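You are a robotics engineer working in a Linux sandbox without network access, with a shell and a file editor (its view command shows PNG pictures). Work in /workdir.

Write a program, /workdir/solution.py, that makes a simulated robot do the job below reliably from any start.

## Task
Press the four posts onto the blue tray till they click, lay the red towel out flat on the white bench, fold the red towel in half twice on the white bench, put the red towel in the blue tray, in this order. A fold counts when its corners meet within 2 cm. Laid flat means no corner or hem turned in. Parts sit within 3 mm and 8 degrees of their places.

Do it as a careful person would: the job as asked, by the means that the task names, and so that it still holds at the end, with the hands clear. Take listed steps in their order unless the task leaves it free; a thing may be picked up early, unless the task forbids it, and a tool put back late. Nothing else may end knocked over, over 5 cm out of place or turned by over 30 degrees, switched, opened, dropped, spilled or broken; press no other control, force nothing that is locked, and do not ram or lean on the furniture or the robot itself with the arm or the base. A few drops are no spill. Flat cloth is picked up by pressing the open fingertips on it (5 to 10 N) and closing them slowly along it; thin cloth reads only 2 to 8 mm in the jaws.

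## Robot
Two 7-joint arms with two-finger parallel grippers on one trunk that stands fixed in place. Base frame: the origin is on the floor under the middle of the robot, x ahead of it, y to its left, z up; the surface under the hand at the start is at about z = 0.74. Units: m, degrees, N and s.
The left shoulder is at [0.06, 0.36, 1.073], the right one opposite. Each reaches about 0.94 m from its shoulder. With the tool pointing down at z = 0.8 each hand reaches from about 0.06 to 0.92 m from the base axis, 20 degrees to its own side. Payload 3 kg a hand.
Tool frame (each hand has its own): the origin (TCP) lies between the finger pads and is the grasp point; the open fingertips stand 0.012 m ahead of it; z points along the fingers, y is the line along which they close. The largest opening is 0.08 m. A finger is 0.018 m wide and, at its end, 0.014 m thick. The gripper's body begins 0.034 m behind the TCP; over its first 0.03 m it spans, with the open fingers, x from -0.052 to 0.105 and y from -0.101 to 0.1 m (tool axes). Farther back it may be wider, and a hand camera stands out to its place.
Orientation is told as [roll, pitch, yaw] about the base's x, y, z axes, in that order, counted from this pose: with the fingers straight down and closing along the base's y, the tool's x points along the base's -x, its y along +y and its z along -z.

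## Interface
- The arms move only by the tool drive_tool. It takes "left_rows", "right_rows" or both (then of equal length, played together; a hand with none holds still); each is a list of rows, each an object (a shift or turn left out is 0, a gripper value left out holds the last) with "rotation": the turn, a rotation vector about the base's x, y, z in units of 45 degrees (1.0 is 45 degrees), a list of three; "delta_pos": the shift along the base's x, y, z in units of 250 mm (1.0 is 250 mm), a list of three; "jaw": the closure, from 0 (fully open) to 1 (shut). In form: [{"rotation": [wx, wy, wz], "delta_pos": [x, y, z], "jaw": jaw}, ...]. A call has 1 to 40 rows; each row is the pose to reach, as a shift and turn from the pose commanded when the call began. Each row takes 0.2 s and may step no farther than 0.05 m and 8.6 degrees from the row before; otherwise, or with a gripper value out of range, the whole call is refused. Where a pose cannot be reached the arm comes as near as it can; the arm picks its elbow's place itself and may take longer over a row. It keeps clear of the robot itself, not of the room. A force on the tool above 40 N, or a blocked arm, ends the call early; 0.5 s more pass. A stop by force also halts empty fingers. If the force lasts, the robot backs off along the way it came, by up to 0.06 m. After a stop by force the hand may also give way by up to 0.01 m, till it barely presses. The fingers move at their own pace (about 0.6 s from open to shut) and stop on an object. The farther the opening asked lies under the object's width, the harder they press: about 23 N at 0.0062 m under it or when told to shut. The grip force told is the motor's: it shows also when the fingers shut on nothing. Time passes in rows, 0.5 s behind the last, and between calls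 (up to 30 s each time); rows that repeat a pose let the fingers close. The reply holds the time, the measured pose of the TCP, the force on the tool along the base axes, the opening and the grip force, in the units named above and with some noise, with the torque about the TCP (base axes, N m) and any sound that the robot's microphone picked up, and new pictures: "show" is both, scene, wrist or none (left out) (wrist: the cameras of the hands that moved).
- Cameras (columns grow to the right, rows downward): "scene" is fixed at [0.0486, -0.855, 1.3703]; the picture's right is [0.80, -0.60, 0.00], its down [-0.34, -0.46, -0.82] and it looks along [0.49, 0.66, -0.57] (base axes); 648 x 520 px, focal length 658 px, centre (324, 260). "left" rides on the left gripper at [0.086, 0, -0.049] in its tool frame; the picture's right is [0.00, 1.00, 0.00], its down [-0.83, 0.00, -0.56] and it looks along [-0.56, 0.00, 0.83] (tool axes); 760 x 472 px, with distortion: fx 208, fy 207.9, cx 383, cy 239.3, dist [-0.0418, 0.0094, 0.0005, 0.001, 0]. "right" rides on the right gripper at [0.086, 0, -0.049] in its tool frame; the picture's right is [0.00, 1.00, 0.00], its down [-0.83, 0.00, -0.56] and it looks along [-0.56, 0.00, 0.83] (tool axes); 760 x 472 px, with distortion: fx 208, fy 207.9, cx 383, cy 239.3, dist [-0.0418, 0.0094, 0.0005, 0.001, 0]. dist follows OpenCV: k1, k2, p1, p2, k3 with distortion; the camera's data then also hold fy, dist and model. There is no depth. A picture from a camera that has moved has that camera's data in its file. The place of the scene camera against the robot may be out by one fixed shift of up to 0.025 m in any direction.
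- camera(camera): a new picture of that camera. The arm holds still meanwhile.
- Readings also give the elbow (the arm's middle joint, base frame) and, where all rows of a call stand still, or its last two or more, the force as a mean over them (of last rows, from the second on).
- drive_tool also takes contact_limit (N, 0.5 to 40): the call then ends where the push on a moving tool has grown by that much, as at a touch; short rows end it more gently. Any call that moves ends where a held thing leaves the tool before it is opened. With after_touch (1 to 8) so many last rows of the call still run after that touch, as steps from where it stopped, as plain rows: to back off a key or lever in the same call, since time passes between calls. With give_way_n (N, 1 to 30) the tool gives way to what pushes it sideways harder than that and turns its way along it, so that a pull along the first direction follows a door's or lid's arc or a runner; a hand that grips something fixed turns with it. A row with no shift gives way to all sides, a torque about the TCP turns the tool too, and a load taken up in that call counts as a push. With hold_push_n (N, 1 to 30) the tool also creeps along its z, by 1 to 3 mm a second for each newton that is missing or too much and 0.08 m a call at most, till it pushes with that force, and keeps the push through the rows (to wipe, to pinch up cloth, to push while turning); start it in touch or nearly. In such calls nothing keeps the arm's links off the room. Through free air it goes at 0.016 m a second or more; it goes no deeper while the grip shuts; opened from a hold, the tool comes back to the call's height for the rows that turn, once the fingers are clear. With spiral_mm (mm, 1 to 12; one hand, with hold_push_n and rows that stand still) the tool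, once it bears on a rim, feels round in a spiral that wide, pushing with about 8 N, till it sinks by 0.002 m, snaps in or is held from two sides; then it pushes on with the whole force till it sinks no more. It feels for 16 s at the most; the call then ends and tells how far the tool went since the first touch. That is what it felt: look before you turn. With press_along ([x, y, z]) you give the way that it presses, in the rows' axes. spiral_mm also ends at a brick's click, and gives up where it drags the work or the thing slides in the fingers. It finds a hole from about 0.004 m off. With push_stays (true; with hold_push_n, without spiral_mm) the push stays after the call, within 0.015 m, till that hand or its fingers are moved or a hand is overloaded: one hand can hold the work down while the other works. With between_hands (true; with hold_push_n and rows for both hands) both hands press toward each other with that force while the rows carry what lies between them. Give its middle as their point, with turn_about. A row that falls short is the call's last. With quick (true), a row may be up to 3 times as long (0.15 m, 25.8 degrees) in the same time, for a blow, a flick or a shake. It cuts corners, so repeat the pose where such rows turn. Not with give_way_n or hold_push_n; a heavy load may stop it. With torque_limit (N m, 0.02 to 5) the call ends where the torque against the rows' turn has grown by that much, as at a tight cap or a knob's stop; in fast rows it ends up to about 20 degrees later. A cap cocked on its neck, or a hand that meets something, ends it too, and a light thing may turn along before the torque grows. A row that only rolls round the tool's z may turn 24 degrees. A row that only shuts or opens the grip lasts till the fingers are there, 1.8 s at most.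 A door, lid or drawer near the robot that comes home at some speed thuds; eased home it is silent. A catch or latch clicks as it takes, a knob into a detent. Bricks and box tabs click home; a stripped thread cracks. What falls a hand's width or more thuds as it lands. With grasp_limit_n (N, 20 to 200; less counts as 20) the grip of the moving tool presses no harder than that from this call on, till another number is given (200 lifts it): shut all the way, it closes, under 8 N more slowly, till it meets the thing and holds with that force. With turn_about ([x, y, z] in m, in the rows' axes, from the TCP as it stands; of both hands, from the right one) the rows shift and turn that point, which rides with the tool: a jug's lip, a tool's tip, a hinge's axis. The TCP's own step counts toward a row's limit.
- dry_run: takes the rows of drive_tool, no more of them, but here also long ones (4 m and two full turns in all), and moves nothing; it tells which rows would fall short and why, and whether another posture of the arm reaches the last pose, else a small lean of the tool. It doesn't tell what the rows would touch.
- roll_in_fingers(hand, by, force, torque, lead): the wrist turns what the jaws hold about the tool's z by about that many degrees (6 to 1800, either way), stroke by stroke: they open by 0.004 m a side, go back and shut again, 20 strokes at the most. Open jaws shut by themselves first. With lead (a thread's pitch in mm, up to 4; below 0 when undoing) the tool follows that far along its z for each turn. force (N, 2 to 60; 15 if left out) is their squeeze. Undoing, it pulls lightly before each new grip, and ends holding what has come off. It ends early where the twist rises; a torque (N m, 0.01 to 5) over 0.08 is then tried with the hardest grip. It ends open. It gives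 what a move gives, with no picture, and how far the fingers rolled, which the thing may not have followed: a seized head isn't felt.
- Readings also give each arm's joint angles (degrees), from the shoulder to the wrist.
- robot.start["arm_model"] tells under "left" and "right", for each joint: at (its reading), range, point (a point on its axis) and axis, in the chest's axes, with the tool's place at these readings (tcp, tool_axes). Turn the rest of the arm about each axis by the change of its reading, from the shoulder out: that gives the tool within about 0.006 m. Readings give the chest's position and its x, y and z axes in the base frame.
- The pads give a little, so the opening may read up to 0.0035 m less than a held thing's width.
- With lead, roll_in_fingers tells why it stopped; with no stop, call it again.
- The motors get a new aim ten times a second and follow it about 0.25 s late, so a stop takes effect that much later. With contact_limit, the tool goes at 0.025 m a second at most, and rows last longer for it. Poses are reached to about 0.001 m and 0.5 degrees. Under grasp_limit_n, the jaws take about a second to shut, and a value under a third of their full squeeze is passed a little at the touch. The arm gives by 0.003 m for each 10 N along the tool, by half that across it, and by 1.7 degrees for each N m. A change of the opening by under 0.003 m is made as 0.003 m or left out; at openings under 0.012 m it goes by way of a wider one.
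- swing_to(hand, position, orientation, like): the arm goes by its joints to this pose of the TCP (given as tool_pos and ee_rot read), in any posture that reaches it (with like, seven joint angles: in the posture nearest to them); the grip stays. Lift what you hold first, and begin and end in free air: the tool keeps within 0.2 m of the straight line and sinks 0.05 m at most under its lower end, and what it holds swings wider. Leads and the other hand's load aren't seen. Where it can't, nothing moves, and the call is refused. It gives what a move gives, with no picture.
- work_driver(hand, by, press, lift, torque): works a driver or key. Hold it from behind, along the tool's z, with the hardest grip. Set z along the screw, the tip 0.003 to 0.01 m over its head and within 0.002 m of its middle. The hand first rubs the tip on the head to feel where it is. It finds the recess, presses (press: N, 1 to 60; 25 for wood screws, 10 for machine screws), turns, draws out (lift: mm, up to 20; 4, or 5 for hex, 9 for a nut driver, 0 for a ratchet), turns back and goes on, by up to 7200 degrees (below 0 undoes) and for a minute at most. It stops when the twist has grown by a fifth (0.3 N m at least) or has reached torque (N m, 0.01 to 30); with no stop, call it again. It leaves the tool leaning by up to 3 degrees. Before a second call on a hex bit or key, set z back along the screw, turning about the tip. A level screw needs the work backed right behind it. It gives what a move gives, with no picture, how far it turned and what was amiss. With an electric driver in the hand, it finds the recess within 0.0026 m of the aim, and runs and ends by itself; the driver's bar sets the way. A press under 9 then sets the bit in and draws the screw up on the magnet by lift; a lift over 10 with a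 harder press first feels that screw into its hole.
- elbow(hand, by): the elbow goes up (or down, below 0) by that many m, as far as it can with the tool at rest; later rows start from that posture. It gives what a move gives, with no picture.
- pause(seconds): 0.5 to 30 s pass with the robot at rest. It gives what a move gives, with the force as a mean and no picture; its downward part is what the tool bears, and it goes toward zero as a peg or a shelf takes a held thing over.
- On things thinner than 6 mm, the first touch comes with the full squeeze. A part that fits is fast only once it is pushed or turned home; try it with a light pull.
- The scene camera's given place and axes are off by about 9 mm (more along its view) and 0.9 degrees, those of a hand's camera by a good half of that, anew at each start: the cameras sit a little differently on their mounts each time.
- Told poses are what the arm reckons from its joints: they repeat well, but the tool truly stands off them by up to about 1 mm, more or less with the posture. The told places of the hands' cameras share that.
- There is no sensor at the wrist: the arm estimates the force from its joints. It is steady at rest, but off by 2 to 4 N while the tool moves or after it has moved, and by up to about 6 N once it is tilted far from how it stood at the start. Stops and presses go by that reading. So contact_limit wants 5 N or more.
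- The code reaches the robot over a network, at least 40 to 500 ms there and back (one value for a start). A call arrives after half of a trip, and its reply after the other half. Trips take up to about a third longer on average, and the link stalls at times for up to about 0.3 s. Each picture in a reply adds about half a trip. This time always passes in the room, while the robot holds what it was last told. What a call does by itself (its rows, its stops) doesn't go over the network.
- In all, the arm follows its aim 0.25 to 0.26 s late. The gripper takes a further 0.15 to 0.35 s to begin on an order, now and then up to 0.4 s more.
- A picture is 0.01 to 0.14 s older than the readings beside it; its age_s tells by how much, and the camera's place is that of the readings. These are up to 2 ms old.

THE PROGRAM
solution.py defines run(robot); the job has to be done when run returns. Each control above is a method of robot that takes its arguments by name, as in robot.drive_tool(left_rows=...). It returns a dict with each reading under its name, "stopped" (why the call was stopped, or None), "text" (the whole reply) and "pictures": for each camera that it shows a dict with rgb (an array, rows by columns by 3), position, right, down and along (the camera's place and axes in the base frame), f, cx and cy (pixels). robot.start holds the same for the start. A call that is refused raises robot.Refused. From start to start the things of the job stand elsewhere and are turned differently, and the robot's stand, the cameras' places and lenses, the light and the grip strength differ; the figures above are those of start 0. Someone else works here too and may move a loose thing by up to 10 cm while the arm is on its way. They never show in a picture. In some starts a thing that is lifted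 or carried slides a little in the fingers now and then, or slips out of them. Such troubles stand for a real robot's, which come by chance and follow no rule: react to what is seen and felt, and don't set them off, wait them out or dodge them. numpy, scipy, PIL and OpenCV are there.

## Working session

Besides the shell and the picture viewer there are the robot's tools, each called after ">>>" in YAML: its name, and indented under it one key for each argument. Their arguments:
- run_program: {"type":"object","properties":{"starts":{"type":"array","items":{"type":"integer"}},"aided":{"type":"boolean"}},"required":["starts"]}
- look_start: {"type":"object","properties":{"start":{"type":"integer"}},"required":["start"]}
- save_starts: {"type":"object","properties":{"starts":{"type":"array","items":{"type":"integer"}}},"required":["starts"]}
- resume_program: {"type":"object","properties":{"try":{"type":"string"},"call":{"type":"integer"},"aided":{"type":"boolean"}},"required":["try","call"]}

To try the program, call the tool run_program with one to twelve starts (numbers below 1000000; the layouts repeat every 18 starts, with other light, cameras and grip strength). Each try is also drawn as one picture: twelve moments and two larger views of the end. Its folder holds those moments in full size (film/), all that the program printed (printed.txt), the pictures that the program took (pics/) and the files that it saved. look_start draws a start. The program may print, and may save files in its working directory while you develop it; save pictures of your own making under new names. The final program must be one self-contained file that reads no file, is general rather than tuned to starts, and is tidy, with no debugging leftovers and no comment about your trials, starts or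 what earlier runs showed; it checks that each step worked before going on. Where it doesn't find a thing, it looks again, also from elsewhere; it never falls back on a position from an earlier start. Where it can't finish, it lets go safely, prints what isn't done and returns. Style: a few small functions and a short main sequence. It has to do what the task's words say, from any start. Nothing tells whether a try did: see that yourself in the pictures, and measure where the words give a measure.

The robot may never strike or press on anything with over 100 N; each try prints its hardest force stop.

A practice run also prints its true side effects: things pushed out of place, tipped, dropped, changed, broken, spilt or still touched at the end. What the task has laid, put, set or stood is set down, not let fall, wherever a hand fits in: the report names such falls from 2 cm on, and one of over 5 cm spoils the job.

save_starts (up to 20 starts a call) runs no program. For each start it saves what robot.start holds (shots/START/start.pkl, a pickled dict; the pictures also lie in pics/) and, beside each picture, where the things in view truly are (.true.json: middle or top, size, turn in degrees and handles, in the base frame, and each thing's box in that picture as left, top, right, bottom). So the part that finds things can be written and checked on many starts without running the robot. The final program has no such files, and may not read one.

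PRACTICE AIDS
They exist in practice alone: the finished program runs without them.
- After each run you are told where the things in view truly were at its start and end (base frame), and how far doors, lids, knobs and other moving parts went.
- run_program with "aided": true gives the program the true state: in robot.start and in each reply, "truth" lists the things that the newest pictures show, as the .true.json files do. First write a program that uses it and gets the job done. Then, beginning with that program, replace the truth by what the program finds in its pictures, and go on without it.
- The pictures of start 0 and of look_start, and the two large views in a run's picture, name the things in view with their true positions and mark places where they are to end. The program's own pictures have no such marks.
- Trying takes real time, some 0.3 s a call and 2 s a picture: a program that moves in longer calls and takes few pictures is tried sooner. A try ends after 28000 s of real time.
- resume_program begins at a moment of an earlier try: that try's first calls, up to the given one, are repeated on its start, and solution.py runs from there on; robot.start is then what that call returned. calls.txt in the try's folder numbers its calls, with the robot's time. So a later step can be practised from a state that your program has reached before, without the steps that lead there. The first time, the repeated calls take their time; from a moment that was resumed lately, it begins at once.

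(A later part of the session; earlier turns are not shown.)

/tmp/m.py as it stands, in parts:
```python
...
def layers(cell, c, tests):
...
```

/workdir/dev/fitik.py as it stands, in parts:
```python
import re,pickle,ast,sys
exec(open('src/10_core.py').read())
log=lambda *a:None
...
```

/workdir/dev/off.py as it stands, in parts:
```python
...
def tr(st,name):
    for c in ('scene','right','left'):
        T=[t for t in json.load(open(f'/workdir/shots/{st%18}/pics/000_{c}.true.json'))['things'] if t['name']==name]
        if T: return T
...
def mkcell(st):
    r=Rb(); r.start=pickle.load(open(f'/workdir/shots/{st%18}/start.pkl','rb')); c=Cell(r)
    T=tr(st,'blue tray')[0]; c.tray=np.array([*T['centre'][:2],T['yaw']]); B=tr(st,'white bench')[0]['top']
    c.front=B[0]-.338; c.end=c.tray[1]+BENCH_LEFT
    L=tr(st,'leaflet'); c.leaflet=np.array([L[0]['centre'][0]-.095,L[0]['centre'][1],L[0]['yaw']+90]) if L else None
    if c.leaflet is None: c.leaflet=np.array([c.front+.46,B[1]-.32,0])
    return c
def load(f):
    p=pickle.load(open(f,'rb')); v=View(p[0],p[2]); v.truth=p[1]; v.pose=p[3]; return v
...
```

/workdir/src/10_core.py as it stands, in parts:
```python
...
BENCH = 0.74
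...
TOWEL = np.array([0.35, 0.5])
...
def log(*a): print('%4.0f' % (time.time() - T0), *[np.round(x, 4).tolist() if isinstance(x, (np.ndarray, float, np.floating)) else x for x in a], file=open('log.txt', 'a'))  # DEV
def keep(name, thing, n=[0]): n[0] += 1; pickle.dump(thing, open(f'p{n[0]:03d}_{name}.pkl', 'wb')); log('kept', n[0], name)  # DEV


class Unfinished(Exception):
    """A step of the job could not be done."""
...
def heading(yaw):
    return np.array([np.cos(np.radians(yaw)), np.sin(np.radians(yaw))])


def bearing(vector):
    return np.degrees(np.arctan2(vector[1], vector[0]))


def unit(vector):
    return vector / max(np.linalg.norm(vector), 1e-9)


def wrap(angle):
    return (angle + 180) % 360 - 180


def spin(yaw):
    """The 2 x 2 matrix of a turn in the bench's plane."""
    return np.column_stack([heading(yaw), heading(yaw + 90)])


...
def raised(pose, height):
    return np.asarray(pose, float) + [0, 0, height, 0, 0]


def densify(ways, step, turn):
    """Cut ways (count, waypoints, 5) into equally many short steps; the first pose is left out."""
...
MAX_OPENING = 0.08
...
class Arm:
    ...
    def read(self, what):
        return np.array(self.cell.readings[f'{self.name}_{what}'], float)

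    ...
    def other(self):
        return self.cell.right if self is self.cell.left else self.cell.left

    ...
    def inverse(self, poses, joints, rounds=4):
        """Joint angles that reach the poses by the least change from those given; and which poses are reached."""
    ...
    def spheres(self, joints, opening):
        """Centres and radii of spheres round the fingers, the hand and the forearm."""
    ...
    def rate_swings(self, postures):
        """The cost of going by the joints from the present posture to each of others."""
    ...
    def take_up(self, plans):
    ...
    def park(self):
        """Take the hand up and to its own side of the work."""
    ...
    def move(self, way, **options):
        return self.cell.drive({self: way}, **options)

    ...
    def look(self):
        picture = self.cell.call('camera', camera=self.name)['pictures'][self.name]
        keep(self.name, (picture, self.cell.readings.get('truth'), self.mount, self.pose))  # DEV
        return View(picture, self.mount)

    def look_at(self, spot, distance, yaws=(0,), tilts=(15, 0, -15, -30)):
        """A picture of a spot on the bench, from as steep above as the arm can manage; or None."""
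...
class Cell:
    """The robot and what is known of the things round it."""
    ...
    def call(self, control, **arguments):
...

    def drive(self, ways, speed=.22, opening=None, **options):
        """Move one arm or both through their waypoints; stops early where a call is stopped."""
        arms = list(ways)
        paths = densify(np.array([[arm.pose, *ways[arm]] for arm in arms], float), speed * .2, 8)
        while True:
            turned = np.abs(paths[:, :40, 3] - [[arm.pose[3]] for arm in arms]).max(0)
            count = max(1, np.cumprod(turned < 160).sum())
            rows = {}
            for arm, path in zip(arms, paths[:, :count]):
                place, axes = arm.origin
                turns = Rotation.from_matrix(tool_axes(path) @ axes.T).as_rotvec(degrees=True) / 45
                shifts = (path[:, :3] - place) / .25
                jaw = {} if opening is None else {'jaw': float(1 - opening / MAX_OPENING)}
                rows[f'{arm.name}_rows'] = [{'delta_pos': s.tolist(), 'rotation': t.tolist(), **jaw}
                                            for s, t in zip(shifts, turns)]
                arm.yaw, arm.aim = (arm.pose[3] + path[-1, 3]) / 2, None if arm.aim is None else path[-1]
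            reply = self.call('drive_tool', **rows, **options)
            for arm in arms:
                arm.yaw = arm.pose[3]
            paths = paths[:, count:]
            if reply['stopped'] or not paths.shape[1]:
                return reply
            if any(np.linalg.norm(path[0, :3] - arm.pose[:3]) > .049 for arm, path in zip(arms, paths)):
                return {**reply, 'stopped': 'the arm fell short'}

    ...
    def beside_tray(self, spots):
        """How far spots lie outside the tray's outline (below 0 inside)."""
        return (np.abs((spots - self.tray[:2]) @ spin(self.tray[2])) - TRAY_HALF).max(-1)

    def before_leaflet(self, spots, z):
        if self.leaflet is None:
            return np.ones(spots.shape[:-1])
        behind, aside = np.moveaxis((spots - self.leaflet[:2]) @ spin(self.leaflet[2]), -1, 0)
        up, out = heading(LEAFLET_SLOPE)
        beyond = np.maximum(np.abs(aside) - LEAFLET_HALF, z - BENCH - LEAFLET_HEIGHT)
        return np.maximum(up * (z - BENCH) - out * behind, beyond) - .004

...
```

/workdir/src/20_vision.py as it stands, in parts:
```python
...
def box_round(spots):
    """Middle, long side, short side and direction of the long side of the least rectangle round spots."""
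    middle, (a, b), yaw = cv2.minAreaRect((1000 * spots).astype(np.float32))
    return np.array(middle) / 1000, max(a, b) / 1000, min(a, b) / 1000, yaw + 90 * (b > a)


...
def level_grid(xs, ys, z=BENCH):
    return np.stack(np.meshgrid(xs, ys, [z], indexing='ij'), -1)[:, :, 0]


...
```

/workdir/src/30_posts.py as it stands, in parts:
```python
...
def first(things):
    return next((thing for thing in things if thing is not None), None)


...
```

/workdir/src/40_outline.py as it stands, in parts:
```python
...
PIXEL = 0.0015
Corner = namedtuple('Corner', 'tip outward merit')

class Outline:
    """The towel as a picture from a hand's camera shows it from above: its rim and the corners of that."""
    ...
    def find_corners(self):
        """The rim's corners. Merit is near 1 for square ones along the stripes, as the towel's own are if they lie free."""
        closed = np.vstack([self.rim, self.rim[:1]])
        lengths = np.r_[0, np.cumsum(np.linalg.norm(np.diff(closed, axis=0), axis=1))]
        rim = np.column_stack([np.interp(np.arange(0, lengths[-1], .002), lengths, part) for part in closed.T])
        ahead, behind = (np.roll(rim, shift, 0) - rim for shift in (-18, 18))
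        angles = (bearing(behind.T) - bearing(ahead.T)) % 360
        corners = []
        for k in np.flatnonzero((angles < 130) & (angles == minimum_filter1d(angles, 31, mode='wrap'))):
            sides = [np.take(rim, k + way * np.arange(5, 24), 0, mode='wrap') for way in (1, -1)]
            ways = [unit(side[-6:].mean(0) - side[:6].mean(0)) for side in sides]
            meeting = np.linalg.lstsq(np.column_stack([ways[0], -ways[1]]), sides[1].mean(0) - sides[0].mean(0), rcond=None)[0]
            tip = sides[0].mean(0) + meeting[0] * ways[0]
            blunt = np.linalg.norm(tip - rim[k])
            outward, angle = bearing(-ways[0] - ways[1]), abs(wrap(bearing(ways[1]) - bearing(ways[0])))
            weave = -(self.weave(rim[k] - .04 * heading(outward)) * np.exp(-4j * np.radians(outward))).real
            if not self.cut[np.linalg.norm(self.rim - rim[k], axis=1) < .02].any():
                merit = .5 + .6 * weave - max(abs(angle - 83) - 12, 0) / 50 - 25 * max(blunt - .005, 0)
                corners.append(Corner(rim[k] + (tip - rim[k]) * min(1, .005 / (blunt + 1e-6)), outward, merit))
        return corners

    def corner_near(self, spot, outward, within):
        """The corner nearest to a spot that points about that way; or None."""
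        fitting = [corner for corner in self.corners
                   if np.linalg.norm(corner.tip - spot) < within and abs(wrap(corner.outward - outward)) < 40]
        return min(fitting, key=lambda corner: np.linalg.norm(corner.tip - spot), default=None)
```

View /workdir/v/a.png

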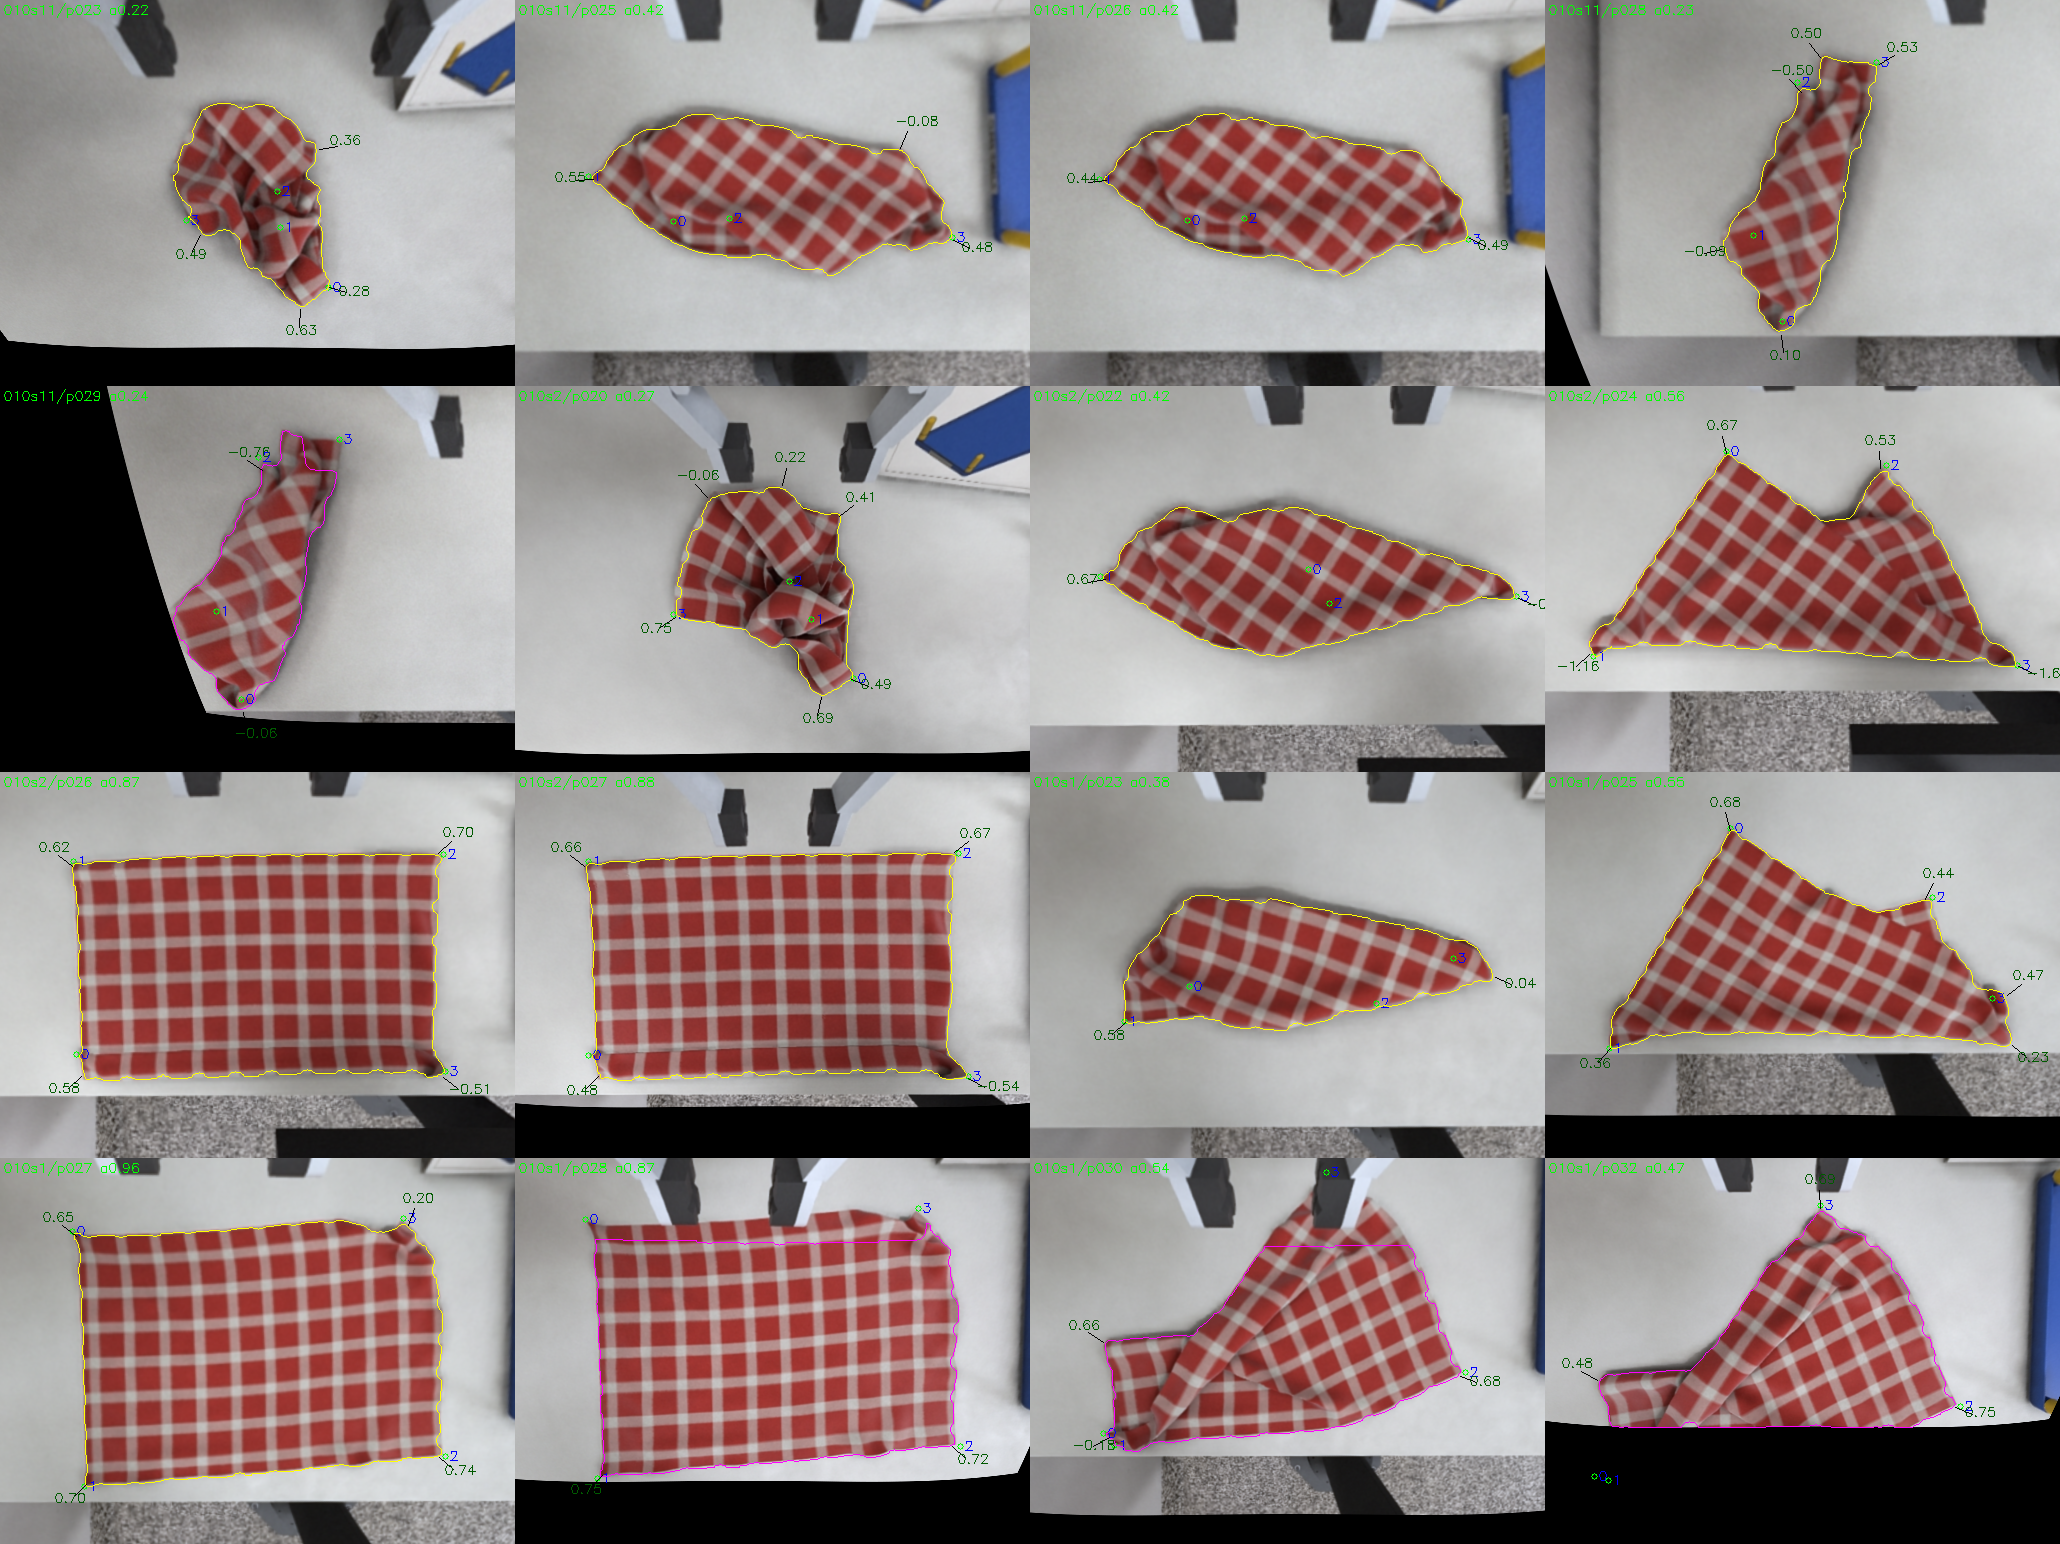

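```bash
cd /workdir; cp src/50_cloth.py dev/old50.py; cp src/60_towel.py dev/old60.py
python3 - <<'E'
s=open('src/10_core.py').read()
s=s.replace('''    def drive(self, ways, speed=.22, opening=None, **options):
        """Move one arm or both through their waypoints; stops early where a call is stopped."""''','''    def drive(self, ways, speed=.22, opening=None, ease=0, **options):
        """Move one arm or both through their waypoints, eased over so many rows; stops early where a call is stopped."""''')
s=s.replace('''            turned = np.abs(paths[:, :40, 3] - [[arm.pose[3]] for arm in arms]).max(0)''','''            turned = np.abs(paths[:, :40 - ease, 3] - [[arm.pose[3]] for arm in arms]).max(0)''')
s=s.replace('''                place, axes = arm.origin
''','''                place, axes = arm.origin
                padded = np.vstack([*[arm.pose] * ease, path, *[path[-1]] * ease])
                path = np.mean([padded[lag:lag + count + ease] for lag in range(ease + 1)], 0)
''')
open('src/10_core.py','w').write(s)
s=open('src/40_outline.py').read()
s=s.replace("'tip outward merit'","'tip outward blunt merit'")
s=s.replace('''merit = .5 + .6 * weave - max(abs(angle - 83) - 12, 0) / 50 - 25 * max(blunt - .005, 0)''','''merit = max(0, .5 + 1.3 * weave - max(abs(angle - 83) - 12, 0) / 50 - 25 * max(blunt - .005, 0))''')
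s=s.replace("outward, merit))","outward, blunt, merit))")
s=s.rstrip('\n')+'''

    def as_rectangle(self, size, slack):
        """The four corners, counterclockwise from a short side on, if the towel lies as a rectangle of this size."""
        middle, length, width, yaw = box_round(self.rim)
        corners = [self.corner_near(middle + spin(yaw) @ (signs * [length, width] / 2), yaw + bearing(signs), .06)
                   for signs in np.array([(1, -1), (1, 1), (-1, 1), (-1, -1)])]
        if None in corners:
            return None
        tips = np.array([corner.tip for corner in corners])
        sides = np.linalg.norm(np.roll(tips, -1, 0) - tips, axis=1)
        log('RECT', sides, self.area / np.prod(size), np.array([c.blunt for c in corners]))  # DEV
        return corners if np.abs(sides - np.tile(size, 2)).max() < slack and self.area > (1 - 4 * slack) * np.prod(size) else None


'''
open('src/40_outline.py','w').write(s)
E
cat > src/50_cloth.py <<'E'
# ---------------------------------------------------------------- handling cloth

PINCH_Z, HOVER = BENCH + 0.016, 0.11
# How far inside a corner the TCP stands, how wide the jaws open, and the least that they read on all layers.
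# Fingers that start on the cloth take its top layer only; those that start beside it scoop up all layers.
Pinch = namedtuple('Pinch', 'inset opening least')
TOP_LAYER, ONE_LAYER = Pinch(.02, .04, .0007), Pinch(.021, .054, .0007)
TWO_LAYERS, FOUR_LAYERS = Pinch(.031, .072, .003), Pinch(.022, .06, .006)
# Ways to set a hand on a corner: its turn from the corner's direction, its added tilt, and their cost.
ANY_WAY = [(flip + skew, 0, abs(skew) / 25) for flip in (0, 180) for skew in (0, -30, 30, -60, 60)]
CAMERA_OUT = [(180, 0, 0), (180, -10, .3), (180, -20, .8), (180, 10, .5)]
ALONG_EDGE = [(90, 0, 0), (-90, 0, 0)]


def leaning(arm, spot, height, yaw):
    """A pose whose fingers lean outward where the arm is stretched, and inward where it is cramped."""
    reach = spot - arm.shoulder
    far, most = np.hypot(np.linalg.norm(reach), height - .1), 22 + 80 * height
    lean = 250 * (far - np.clip(far, .36, .68)) * unit(reach) @ heading(yaw)
    return np.array([*spot, PINCH_Z + height, yaw, -np.clip(lean, -most, most)])


def above(arm, pose, middle):
    """A pose to hover over a grip, drawn away from the other hand and toward where the arm is at ease."""
    reach = pose[:2] + .03 * unit(np.round(pose[:2] - middle[:2], 2)) - arm.shoulder
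    return np.array([*(arm.shoulder + unit(reach) * np.clip(np.linalg.norm(reach), .38, .82)), PINCH_Z + HOVER, *pose[3:]])


# A station (x, y, height, facing) places the middle between the hands and turns the held edge to face a way.
# Steps (back, height) lead to the station at which the towel is let go.

def trailing(length):
    """Steps that let a hanging towel down, its free hem first, and draw it out flat."""
    return [(length + .075, length + .03), (length + .035, length - .015), (.045, .012), (0, .004)]


def doubling(length):
    """Steps that lay the lower half of a hanging towel out backward, and bring the held edge forward over it."""
    return [(-.09, length + .02), (-.05, length - .02), (.005, length - .05), (length / 2 + .005, length / 2 - .025),
            (.1, .105), (0, .008)]


def course(start, end, steps, drift):
    """The stations from a grip on the bench up, round and through the steps; the sixth is the first step."""
    lay = np.array([(*(end[:2] - back * heading(end[3])), height, end[3]) for back, height in steps])
    lifted = (*(start[:2] + drift * (lay[0] - start)[:2]), lay[0, 2], start[3])
    return np.array([start + [0, 0, .04, 0], *np.linspace(lifted, lay[0], 5), *lay[1:]])


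def carried(arm, grip, start, stations):
    """The poses of a hand that has a grip at one station and keeps it through others."""
    added = np.array([0, 0, 0, 0, grip[4] - leaning(arm, grip[:2], 0, grip[3])[4]])
    return [leaning(arm, [x, y] + spin(facing - start[3]) @ (grip - added)[:2] - spin(facing - start[3]) @ start[:2],
                    height, grip[3] + facing - start[3]) + added for x, y, height, facing in stations]


def keep_apart(plans):
    """Whether two arms stay clear of each other when they follow their plans together."""
    paths = densify(np.array([[way[0], *way] for _, _, way in plans.values()]), .05, 15)
    bodies = []
    for (arm, (_, posture, _)), path in zip(plans.items(), paths):
        joints = [posture[None]]
        for pose in path:
            joints.append(arm.inverse(pose[None], joints[-1])[0])
        bodies.append(arm.spheres(np.vstack(joints), .04))
    (ours, radii), (theirs, sizes) = bodies
    return (np.linalg.norm(ours[:, :, None] - theirs[:, None], axis=3) - radii[:, None] - sizes).min() > .012


def plan_together(choices, opening):
    """From each arm's (ways, extra costs), the cheapest plans that go together; or None."""
    plans = []
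    for arm, (ways, extra) in choices.items():
        found = arm.plan(ways, extra, swing=False, opening=opening, alone=True, count=60)
        plans.append(list({(way.tobytes(), *np.round(posture[:5] / 30)): (cost, posture, way)
                           for cost, posture, way in found[::-1]}.values()))
        if not found:
            return None
    for both in sorted(itertools.product(*plans), key=lambda both: sum(plan[0] for plan in both))[:40]:
        if len(both) == 1 or keep_apart(dict(zip(choices, both))):
            return dict(zip(choices, both))
    return None


class Hold:
    """One hand or two at corners of the towel, and the course along which they are to carry it."""

    def __init__(self, cell, corners, facing, pinch):
        self.cell, self.corners, self.pinch = cell, corners, pinch
        self.spots = {arm: corner.tip - pinch.inset * heading(corner.outward) for arm, corner in corners.items()}
        self.start = np.array([*np.mean(list(self.spots.values()), 0), 0, facing])
        self.stations = self.plans = self.grips = None

    def plan(self, end, steps, styles, drift=.4):
        """Find postures in which the hands can follow the steps to a station. Tells whether there are any."""
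        self.stations, choices = course(self.start, end, steps, drift), {}
        for arm, spot in self.spots.items():
            ways = []
            for turn, tilt, _ in styles:
                grip = leaning(arm, spot, 0, self.corners[arm].outward + turn) + [0, 0, 0, 0, tilt]
                poses = carried(arm, grip, self.start, self.stations)
                ways.append([above(arm, grip, self.start), grip, *poses, above(arm, poses[-1], end)])
            choices[arm] = ways, [cost for _, _, cost in styles]
        self.plans = plan_together(choices, self.pinch.opening)
        log('HOLD', [a.name for a in self.spots], self.start, end, self.plans and np.array([p[0] for p in self.plans.values()]))  # DEV
        return self.plans is not None

    def hover(self):
        """Swing the hands over their corners. Tells whether they got there."""
        for arm, plan in sorted(self.plans.items(), key=lambda item: -item[0].side):
            if arm.other not in self.plans:
                arm.other.park()
            if np.isinf(arm.rate_swings(plan[1][None])[0]):
                arm.park()
            if np.isinf(arm.rate_swings(plan[1][None])[0]) or arm.take_up([plan]) is None:
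                return False
        return True

    def aim(self, arm, skew):
        """The grip on a hand's corner as a close look shows it; None if the towel has been moved."""
        corner, planned, seen = self.corners[arm], self.plans[arm][2][1], Outline(self.cell, arm.look())
        tip = (seen.corner_near(corner.tip, corner.outward, .03) or corner).tip
        log('AIM', arm.name, skew, tip - corner.tip, np.linalg.norm(seen.rim - tip, axis=1).min())  # DEV
        if np.linalg.norm(seen.rim - tip, axis=1).min() > .015:
            return None
        self.corners[arm] = corner._replace(tip=tip)
        return np.array([*(tip - self.pinch.inset * heading(corner.outward + skew)), planned[2], planned[3] + skew, planned[4]])

    def work_jaws(self, arms, openings, **options):
        rows = [{'jaw': float(1 - opening / MAX_OPENING)} for opening in openings]
        self.cell.call('drive_tool', **{f'{arm.name}_rows': rows for arm in arms}, **options)

    def holds(self, arm):
        return self.pinch.least < arm.read('grip_width') < .02

    def take(self):
        """Press the open fingertips down and close them along the bench; a hand that misses tries again, turned a little."""
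        waiting, opening = list(self.plans), self.pinch.opening
        for skew in (0, 20, -20, 10) if self.hover() else ():
            grips = {arm: self.aim(arm, skew) for arm in waiting}
            if any(grip is None for grip in grips.values()):
                break
            self.cell.drive({arm: [raised(grip, .035)] for arm, grip in grips.items()}, opening=opening)
            self.cell.drive({arm: [raised(grip, .006)] for arm, grip in grips.items()}, speed=.08)
            self.work_jaws(grips, [opening] * 5 + [*np.linspace(opening, 0, 8), 0], hold_push_n=7)
            if any(arm.read('grip_force') < 15 for arm in grips):
                self.work_jaws(grips, [0, 0])
            self.cell.drive({arm: [raised(grip, .012)] for arm, grip in grips.items()}, speed=.06)
            log('PINCH', [a.name for a in grips], np.array([a.read('grip_width') for a in grips]))  # DEV
            waiting = [arm for arm in self.plans if not self.holds(arm)]
            if not waiting:
                self.grips = {arm: np.array([*arm.pose[:2], *plan[2][1, 2:]]) for arm, plan in self.plans.items()}
                self.settle_grips()
                return True
            self.let_go(waiting, press=False)
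        self.let_go([arm for arm in self.plans if arm not in waiting], press=False)
        return False

    def settle_grips(self, slack=.003):
        """Centre the grips on the first station, as far apart as the hands now stand."""
        span = np.linalg.norm(np.ptp([arm.pose[:2] for arm in self.grips], axis=0))
        for arm, grip in self.grips.items():
            grip[:2] = self.start[:2] + unit(self.spots[arm] - self.start[:2]) * (span - slack) / 2

    def poses(self, stations):
        return {arm: carried(arm, grip, self.start, stations) for arm, grip in self.grips.items()}

    def follow(self, ways, speed=.16):
        """Move without setting the towel swinging, and go on to the end if it slips. Tells whether it is still held."""
        if self.cell.drive(ways, speed=speed, ease=5)['stopped']:
            self.cell.drive({arm: poses[-1:] for arm, poses in ways.items()}, speed=speed)
        return all(map(self.holds, ways))

    def stretch(self):
        """Draw the hanging towel taut between the hands."""
        left, right = self.cell.left, self.cell.right
        apart = right.pose[:2] + .58 * unit(left.pose[:2] - right.pose[:2])
        left.move([[*apart, *left.pose[2:]]], speed=.025, contact_limit=7)
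        self.settle_grips(.008)
        log('SPAN', np.linalg.norm(left.pose[:2] - right.pose[:2]))  # DEV

    def let_go(self, arms, press=True):
        """Open the jaws, pressing lightly to smooth the pleat, and lift the hands off."""
        if arms and press:
            self.work_jaws(arms, [0] * 5 + [*np.linspace(.012, self.pinch.opening - .012, 6)], hold_push_n=3)
        elif arms:
            self.cell.drive({arm: [raised(arm.pose, -.004)] for arm in arms}, opening=self.pinch.opening)
        if arms:
            middle = np.mean([arm.pose for arm in self.plans], 0)
            self.cell.drive({arm: [raised(arm.pose, .035), above(arm, arm.pose, middle)] for arm in arms}, speed=.12)


E
cat > src/60_towel.py <<'E'
# ---------------------------------------------------------------- the towel

HALF, QUARTER = np.array([TOWEL[1] / 2, TOWEL[0]]), np.array([TOWEL[0] / 2, TOWEL[1] / 2])
SQUARE = np.array(list(itertools.product(np.linspace(-.5, .5, 7), repeat=2)))


def look_at_towel(cell, spot, distance=.4):
    """The towel's whole outline: seen from over a spot, else from over the part in sight or from elsewhere."""
    others = [(cell.front + .27, cell.tray[1] + y) for y in (.45, .1, .7)]
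    for _ in range(6):
        arm = cell.right if spot[1] < cell.tray[1] + .15 else cell.left
        arm.other.park()
        view = arm.look_at(spot, distance, tilts=(25, 15, 0, -15))
        towel = Outline(cell, view) if view else None
        if towel and towel.area > .01 and not towel.cut.any() and np.linalg.norm(towel.middle - spot) < .15:
            towel_truth(cell, 'seen')  # DEV
            return towel
        if towel and towel.area > .003:
            spot, distance = towel.middle, min(distance + .05, .5)
        elif others:
            spot = others.pop(0)
    raise Unfinished('the towel was not found')


def strain(arm, spots):
    reach = np.linalg.norm(spots - arm.shoulder, axis=-1)
    return np.maximum((reach - .7) / .1, (.44 - reach) / .07).clip(0) ** 2


def handiest_end(hold, facing, size, steps):
    """The cost of the best place to lay the towel with a size (depth, width), facing a way, and the station there."""
    cell, turn = hold.cell, facing - hold.start[3]
    middles = level_grid(cell.front + np.arange(.1, .45, .015), cell.tray[1] + np.arange(.2, .8, .015))[..., :2].reshape(-1, 2)
    rim = middles[:, None] + (SQUARE * size) @ spin(facing).T
    room = np.min([cell.beside_tray(rim) - .1, cell.before_leaflet(rim, BENCH) - .055,
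                   2 * (rim[..., 0] - cell.front - .045), .5 * (cell.end - .2 - rim[..., 1])], axis=(0, 2))
    costs = (np.minimum(room, 0) / .025) ** 2 + (turn / 120) ** 2 + .3 * (strain(cell.left, middles) + strain(cell.right, middles))
    ends = middles + (size[0] / 2 - .7 * hold.pinch.inset) * heading(facing)
    for arm, spot in hold.spots.items():
        hands = ends + spin(turn) @ (spot - hold.start[:2])
        costs += np.max([strain(arm, hands - back * heading(facing)) for back, _ in steps], 0) + strain(arm, spot)
    return costs.min() + np.linalg.norm(ends[costs.argmin()] - hold.start[:2]), np.array([*ends[costs.argmin()], 0, facing])


def best_hold(options, steps, styles, tries=8, **how):
    """Of options (cost, end, hold), the cheapest hold that the arms can carry through; or None."""
    for _, end, hold in sorted(options, key=lambda option: option[0])[:tries]:
        if hold.plan(end, steps, styles, **how):
            return hold
    return None


def two_handed(cell, towel, pair, pinch, size, steps):
    """Options for taking a pair of corners, one in each hand, and laying the towel with that edge leading."""
    options = []
    for right, left in (pair, pair[::-1]):
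        across = 90 + wrap(bearing(left.tip - right.tip) - 90)
        side = 90 * np.sign(((left.tip + right.tip) / 2 - towel.middle) @ heading(across + 90))
        if abs(across - 90) < 125:
            hold = Hold(cell, {cell.right: right, cell.left: left}, across + side, pinch)
            for final in range(30, 151, 15):
                cost, end = handiest_end(hold, final + side, size, steps)
                options.append((cost + ((final - 90) / 60) ** 2 + ((across - 90) / 120) ** 2, end, hold))
    return options


def hold_by_pair(cell, towel, least):
    """A hold on two corners that seem to end a long hem or, failing that, on two that lie opposite; or None."""
    ranked, steps = [], trailing(TOWEL[0] - .014)
    for pair in itertools.combinations(towel.corners, 2):
        poorer, better = sorted(pair, key=lambda corner: corner.merit)
        line = better.tip - poorer.tip
        span, merit = np.linalg.norm(line), poorer.merit + better.merit
        if 25 < abs(wrap(better.outward - bearing(line))) < 65 and .45 < span < .54 and better.merit > .5:
            ranked.append((2 + merit - 15 * abs(span - TOWEL[1]), pair))
        elif span > least:
            ranked.append((.5 * merit + 5 * (span - .6), pair))
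    log('PAIRS', [(round(m, 2), np.round([c.tip for c in p], 2).tolist()) for m, p in ranked])  # DEV
    return first(best_hold(two_handed(cell, towel, pair, TOP_LAYER, TOWEL, steps), steps, ANY_WAY, 4)
                 for _, pair in sorted(ranked, key=lambda item: -item[0])[:3])


def hold_by_one(cell, towel, shunned):
    """A hold on the likeliest of the towel's own corners, or on any spot of its rim; or None."""
    spots = towel.rim[::len(towel.rim) // 8]
    corners = towel.corners + [Corner(spot, bearing(spot - towel.middle), 0, -1) for spot in spots]
    steps, size = trailing(.56), np.array([.58, .2])

    def promise(corner):
        tried = sum(np.linalg.norm(corner.tip - spot) < .04 for spot in shunned)
        return corner.merit + np.linalg.norm(corner.tip - towel.middle) - .5 * tried

    for corner in sorted(corners, key=promise, reverse=True):
        holds = [Hold(cell, {arm: corner}, corner.outward, TOP_LAYER) for arm in (cell.left, cell.right)]
        options = [(*handiest_end(hold, corner.outward + wrap(facing - corner.outward), size, steps), hold)
                   for hold in holds for facing in (-105, -90, -75, 75, 90, 105)]
        hold = best_hold(options, steps, ANY_WAY, 4)
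        if hold:
            return hold
    return None


def spread_towel(cell, spot):
    """Lay the towel out flat. Hung by one corner it shows the opposite one; hung by these two, it shows the others."""
    shunned = []
    for attempt in range(14):
        towel = look_at_towel(cell, spot)
        corners = towel.as_rectangle(TOWEL, .022)
        if corners and max(corner.blunt for corner in corners) < .013:
            return towel
        hold = hold_by_pair(cell, towel, .54 - .015 * attempt) or hold_by_one(cell, towel, shunned)
        if hold is None:
            break
        spot = towel.middle
        if hold.take():
            if hold.follow(hold.poses(hold.stations[:6]), .22) and len(hold.grips) == 2:
                hold.stretch()
            hold.follow(hold.poses(hold.stations[5:]))
            hold.let_go(hold.grips)
            spot = hold.stations[-1, :2] - (.16 if len(hold.grips) == 2 else .28) * heading(hold.stations[-1, 3])
        else:
            shunned += [corner.tip for corner in hold.corners.values()]
    raise Unfinished('the towel could not be laid flat')


def meet_corners(hold):
    """Bring each held corner down on the corner that lies below it, as its hand's camera shows that."""
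    ways = {}
    for arm, (pose,) in hold.poses(hold.stations[-1:]).items():
        outward = pose[3] + 180
        below = Outline(hold.cell, arm.look()).corner_near(pose[:2] + hold.pinch.inset * heading(outward), outward, .09)
        log('BELOW', arm.name, below and below.tip, below and below.tip - pose[:2] - hold.pinch.inset * heading(outward), below and below.blunt)  # DEV
        if below:
            pose = np.array([*(below.tip - .9 * hold.pinch.inset * heading(outward)), *pose[2:]])
        ways[arm] = [pose + [*(-.025 * heading(hold.stations[-1, 3])), .035, 0, 0], pose]
    towel_truth(hold.cell, 'below')  # DEV
    return hold.follow(ways, .1)


def fold_towel(cell, towel, size, pinch):
    """Fold the towel across its length: hang it by a short side, lay its lower half and bring that side over."""
    folded = np.array([size[1] / 2, size[0]])
    steps = doubling(size[1] - .7 * pinch.inset)
    for _ in range(3):
        corners = towel.as_rectangle(size, .035)
        hold = corners and best_hold([option for pair in (corners[:2], corners[2:])
                                      for option in two_handed(cell, towel, pair, pinch, folded, steps)], steps, CAMERA_OUT, 12)
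        if not hold:
            return None
        if hold.take():
            held = hold.follow(hold.poses(hold.stations[:6]), .22)
            scene(cell, 'hung')  # DEV
            held &= hold.follow(hold.poses(hold.stations[6:-1]), .14)
            held &= meet_corners(hold)
            hold.let_go(hold.grips)
            towel = look_at_towel(cell, hold.stations[-1, :2] - .45 * folded[0] * heading(hold.stations[-1, 3]), .3)
            return towel if held and towel.as_rectangle(folded, .035) else None
        towel = look_at_towel(cell, towel.middle)
    return None


E
cat > dev/x_base.py <<'E'
def truth_cell(robot, st):
    import json
    s = pickle.load(open(f'/workdir/shots/{st % 18}/start.pkl', 'rb'))
    if 'arm_model' not in robot.start:
        robot.start['arm_model'] = s['arm_model']; robot.start.setdefault('chest position', s['chest position'])
    cell = Cell(robot)
    T = {t['name']: t for c in ('scene', 'left', 'right') for t in json.load(open(f'/workdir/shots/{st % 18}/pics/000_{c}.true.json'))['things']}
    cell.tray = np.array([*T['blue tray']['centre'][:2], T['blue tray']['yaw']])
    cell.front, cell.end = T['white bench']['top'][0] - .338, T['white bench']['top'][1] + .615
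    for a in (cell.left, cell.right): a.yaw = a.read('ee_rot')[2]
    return cell
def towel_truth(cell, tag=''):
    for t in cell.readings.get('truth') or []:
        if t['name'] == 'red towel':
            c = np.array(t['own_corners']); d = lambda i, j: round(float(np.linalg.norm((c[i] - c[j]))) * 1000)
            log('TOWEL', tag, c, t.get('lies_open'), t.get('top_z'), {f'{i}{j}': d(i, j) for i, j in itertools.combinations(range(4), 2) if d(i, j) < 100}); cell.mid = np.array(t['centre'][:2]); return c
def scene(cell, tag=''):
    p = cell.call('camera', camera='scene')['pictures']['scene']; keep('scene', (p, cell.readings.get('truth'), np.zeros(6), np.zeros(5))); return towel_truth(cell, tag)
def pop():
    L = open('/workdir/dev/queue').read().split('\n'); open('/workdir/dev/queue', 'w').write('\n'.join(L[1:])); log('VARIANT', L[0]); return eval(L[0])
def run(robot):
    try: experiment(robot)
    except Exception: log(traceback.format_exc()); print('FAILED')
def setup(robot):
    cell = truth_cell(robot, 1); cell.fitted = [0, 1, 2, 3]; cell.leaflet = np.array([.825, -.185, 2])
    cell.left.mount = pickle.load(open('/workdir/runs/010_start1/p028_left.pkl', 'rb'))[2]; cell.right.mount = pickle.load(open('/workdir/runs/010_start1/p019_right.pkl', 'rb'))[2]
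    return cell
E
cat > dev/x3.py <<'E'
def experiment(robot):
    cell = setup(robot); towel_truth(cell)
    towel = look_at_towel(cell, cell.mid)
    towel = fold_towel(cell, towel, TOWEL, ONE_LAYER)
    towel = fold_towel(cell, towel, HALF, TWO_LAYERS)
E
cat > dev/tplan.py <<'E'
exec(open('/workdir/dev/off.py').read())
towel_truth=lambda *a:None
class Fake(Outline):
    def __init__(s,mid,facing,size):
        s.middle=mid; sg=np.array([(1,-1),(1,1),(-1,1),(-1,-1)])
        s.corners=[Corner(mid+spin(facing)@(g*size/2),facing+bearing(g),0,1) for g in sg]
        s.rim=np.array([c.tip for c in s.corners]); s.area=np.prod(size)
def after(hold,size): e=hold.stations[-1]; return Fake(e[:2]-(size[0]/2-.7*hold.pinch.inset)*heading(e[3]),e[3],size)
def desc(h): return 'none' if not h else '%s>%s %s'%(h.start.round(2)[[0,1,3]].tolist(),h.stations[-1].round(2)[[0,1,3]].tolist(),[round(float(p[0]),1) for p in h.plans.values()])
def chain(st,side):
    c=mkcell(st); c.end=tr(st,'white bench')[0]['top'][1]+.615; c.fitted=[0,1,2,3]; t0=time.time()
    t=Fake(np.array([c.front+.22,c.tray[1]+.52]),side,TOWEL); steps=trailing(.336)
    h=best_hold(two_handed(c,t,t.corners[:2],TOP_LAYER,TOWEL,steps),steps,ANY_WAY,4); print(st,side,'flat',desc(h))
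    if not h: return
    t=after(h,TOWEL)
    for size,pinch in ((TOWEL,ONE_LAYER),(HALF,TWO_LAYERS)):
        folded=np.array([size[1]/2,size[0]]); steps=doubling(size[1]-.7*pinch.inset); k=t.as_rectangle(size,.03)
        h=best_hold([o for p in (k[:2],k[2:]) for o in two_handed(c,t,p,pinch,folded,steps)],steps,CAMERA_OUT,12); print('    fold',desc(h),'%.0fs'%(time.time()-t0))
        if not h: return
        t=after(h,folded)
    return c,t
if __name__=='__main__':
    for st in map(int,sys.argv[1:]):
        for side in (180,0): chain(st,side)
E
python3 dev/tplan.py 1 0 2 7
```

```text
1 180 flat [0.41, 0.29, 180.0]>[0.41, 0.26, 180.0] [0.0, 1.4]
    fold [0.57, 0.02, -90.0]>[0.69, 0.16, -30.0] [2.2, 1.8] 1s
    fold none 25s
1 0 flat [0.74, 0.29, 0.0]>[0.79, 0.25, -15.0] [0.7, 0.0]
    fold [0.57, 0.06, -105.0]>[0.68, 0.13, -60.0] [0.0, 2.5] 2s
    fold [0.49, 0.15, 210.0]>[0.54, 0.12, 180.0] [0.4, 1.1] 10s
0 180 flat [0.31, 0.1, 180.0]>[0.42, 0.2, 180.0] [2.4, 4.9]
    fold [0.58, -0.04, -90.0]>[0.62, 0.14, -30.0] [0.1, 1.6] 1s
    fold none 33s
0 0 flat [0.64, 0.1, 0.0]>[0.72, 0.06, -30.0] [0.0, 0.0]
    fold [0.46, -0.06, 240.0]>[0.52, 0.18, 165.0] [0.0, 1.1] 1s
    fold none 38s
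2 180 flat [0.31, 0.54, 180.0]>[0.31, 0.49, 180.0] [0.6, 0.7]
    fold [0.48, 0.26, -90.0]>[0.58, 0.37, -45.0] [2.8, 3.4] 1s
    fold [0.4, 0.34, 225.0]>[0.45, 0.42, 150.0] [2.0, 3.7] 3s
2 0 flat none
7 180 flat [0.51, 0.28, 180.0]>[0.5, 0.21, 180.0] [1.0, 1.4]
    fold none 1s
7 0 flat none
```

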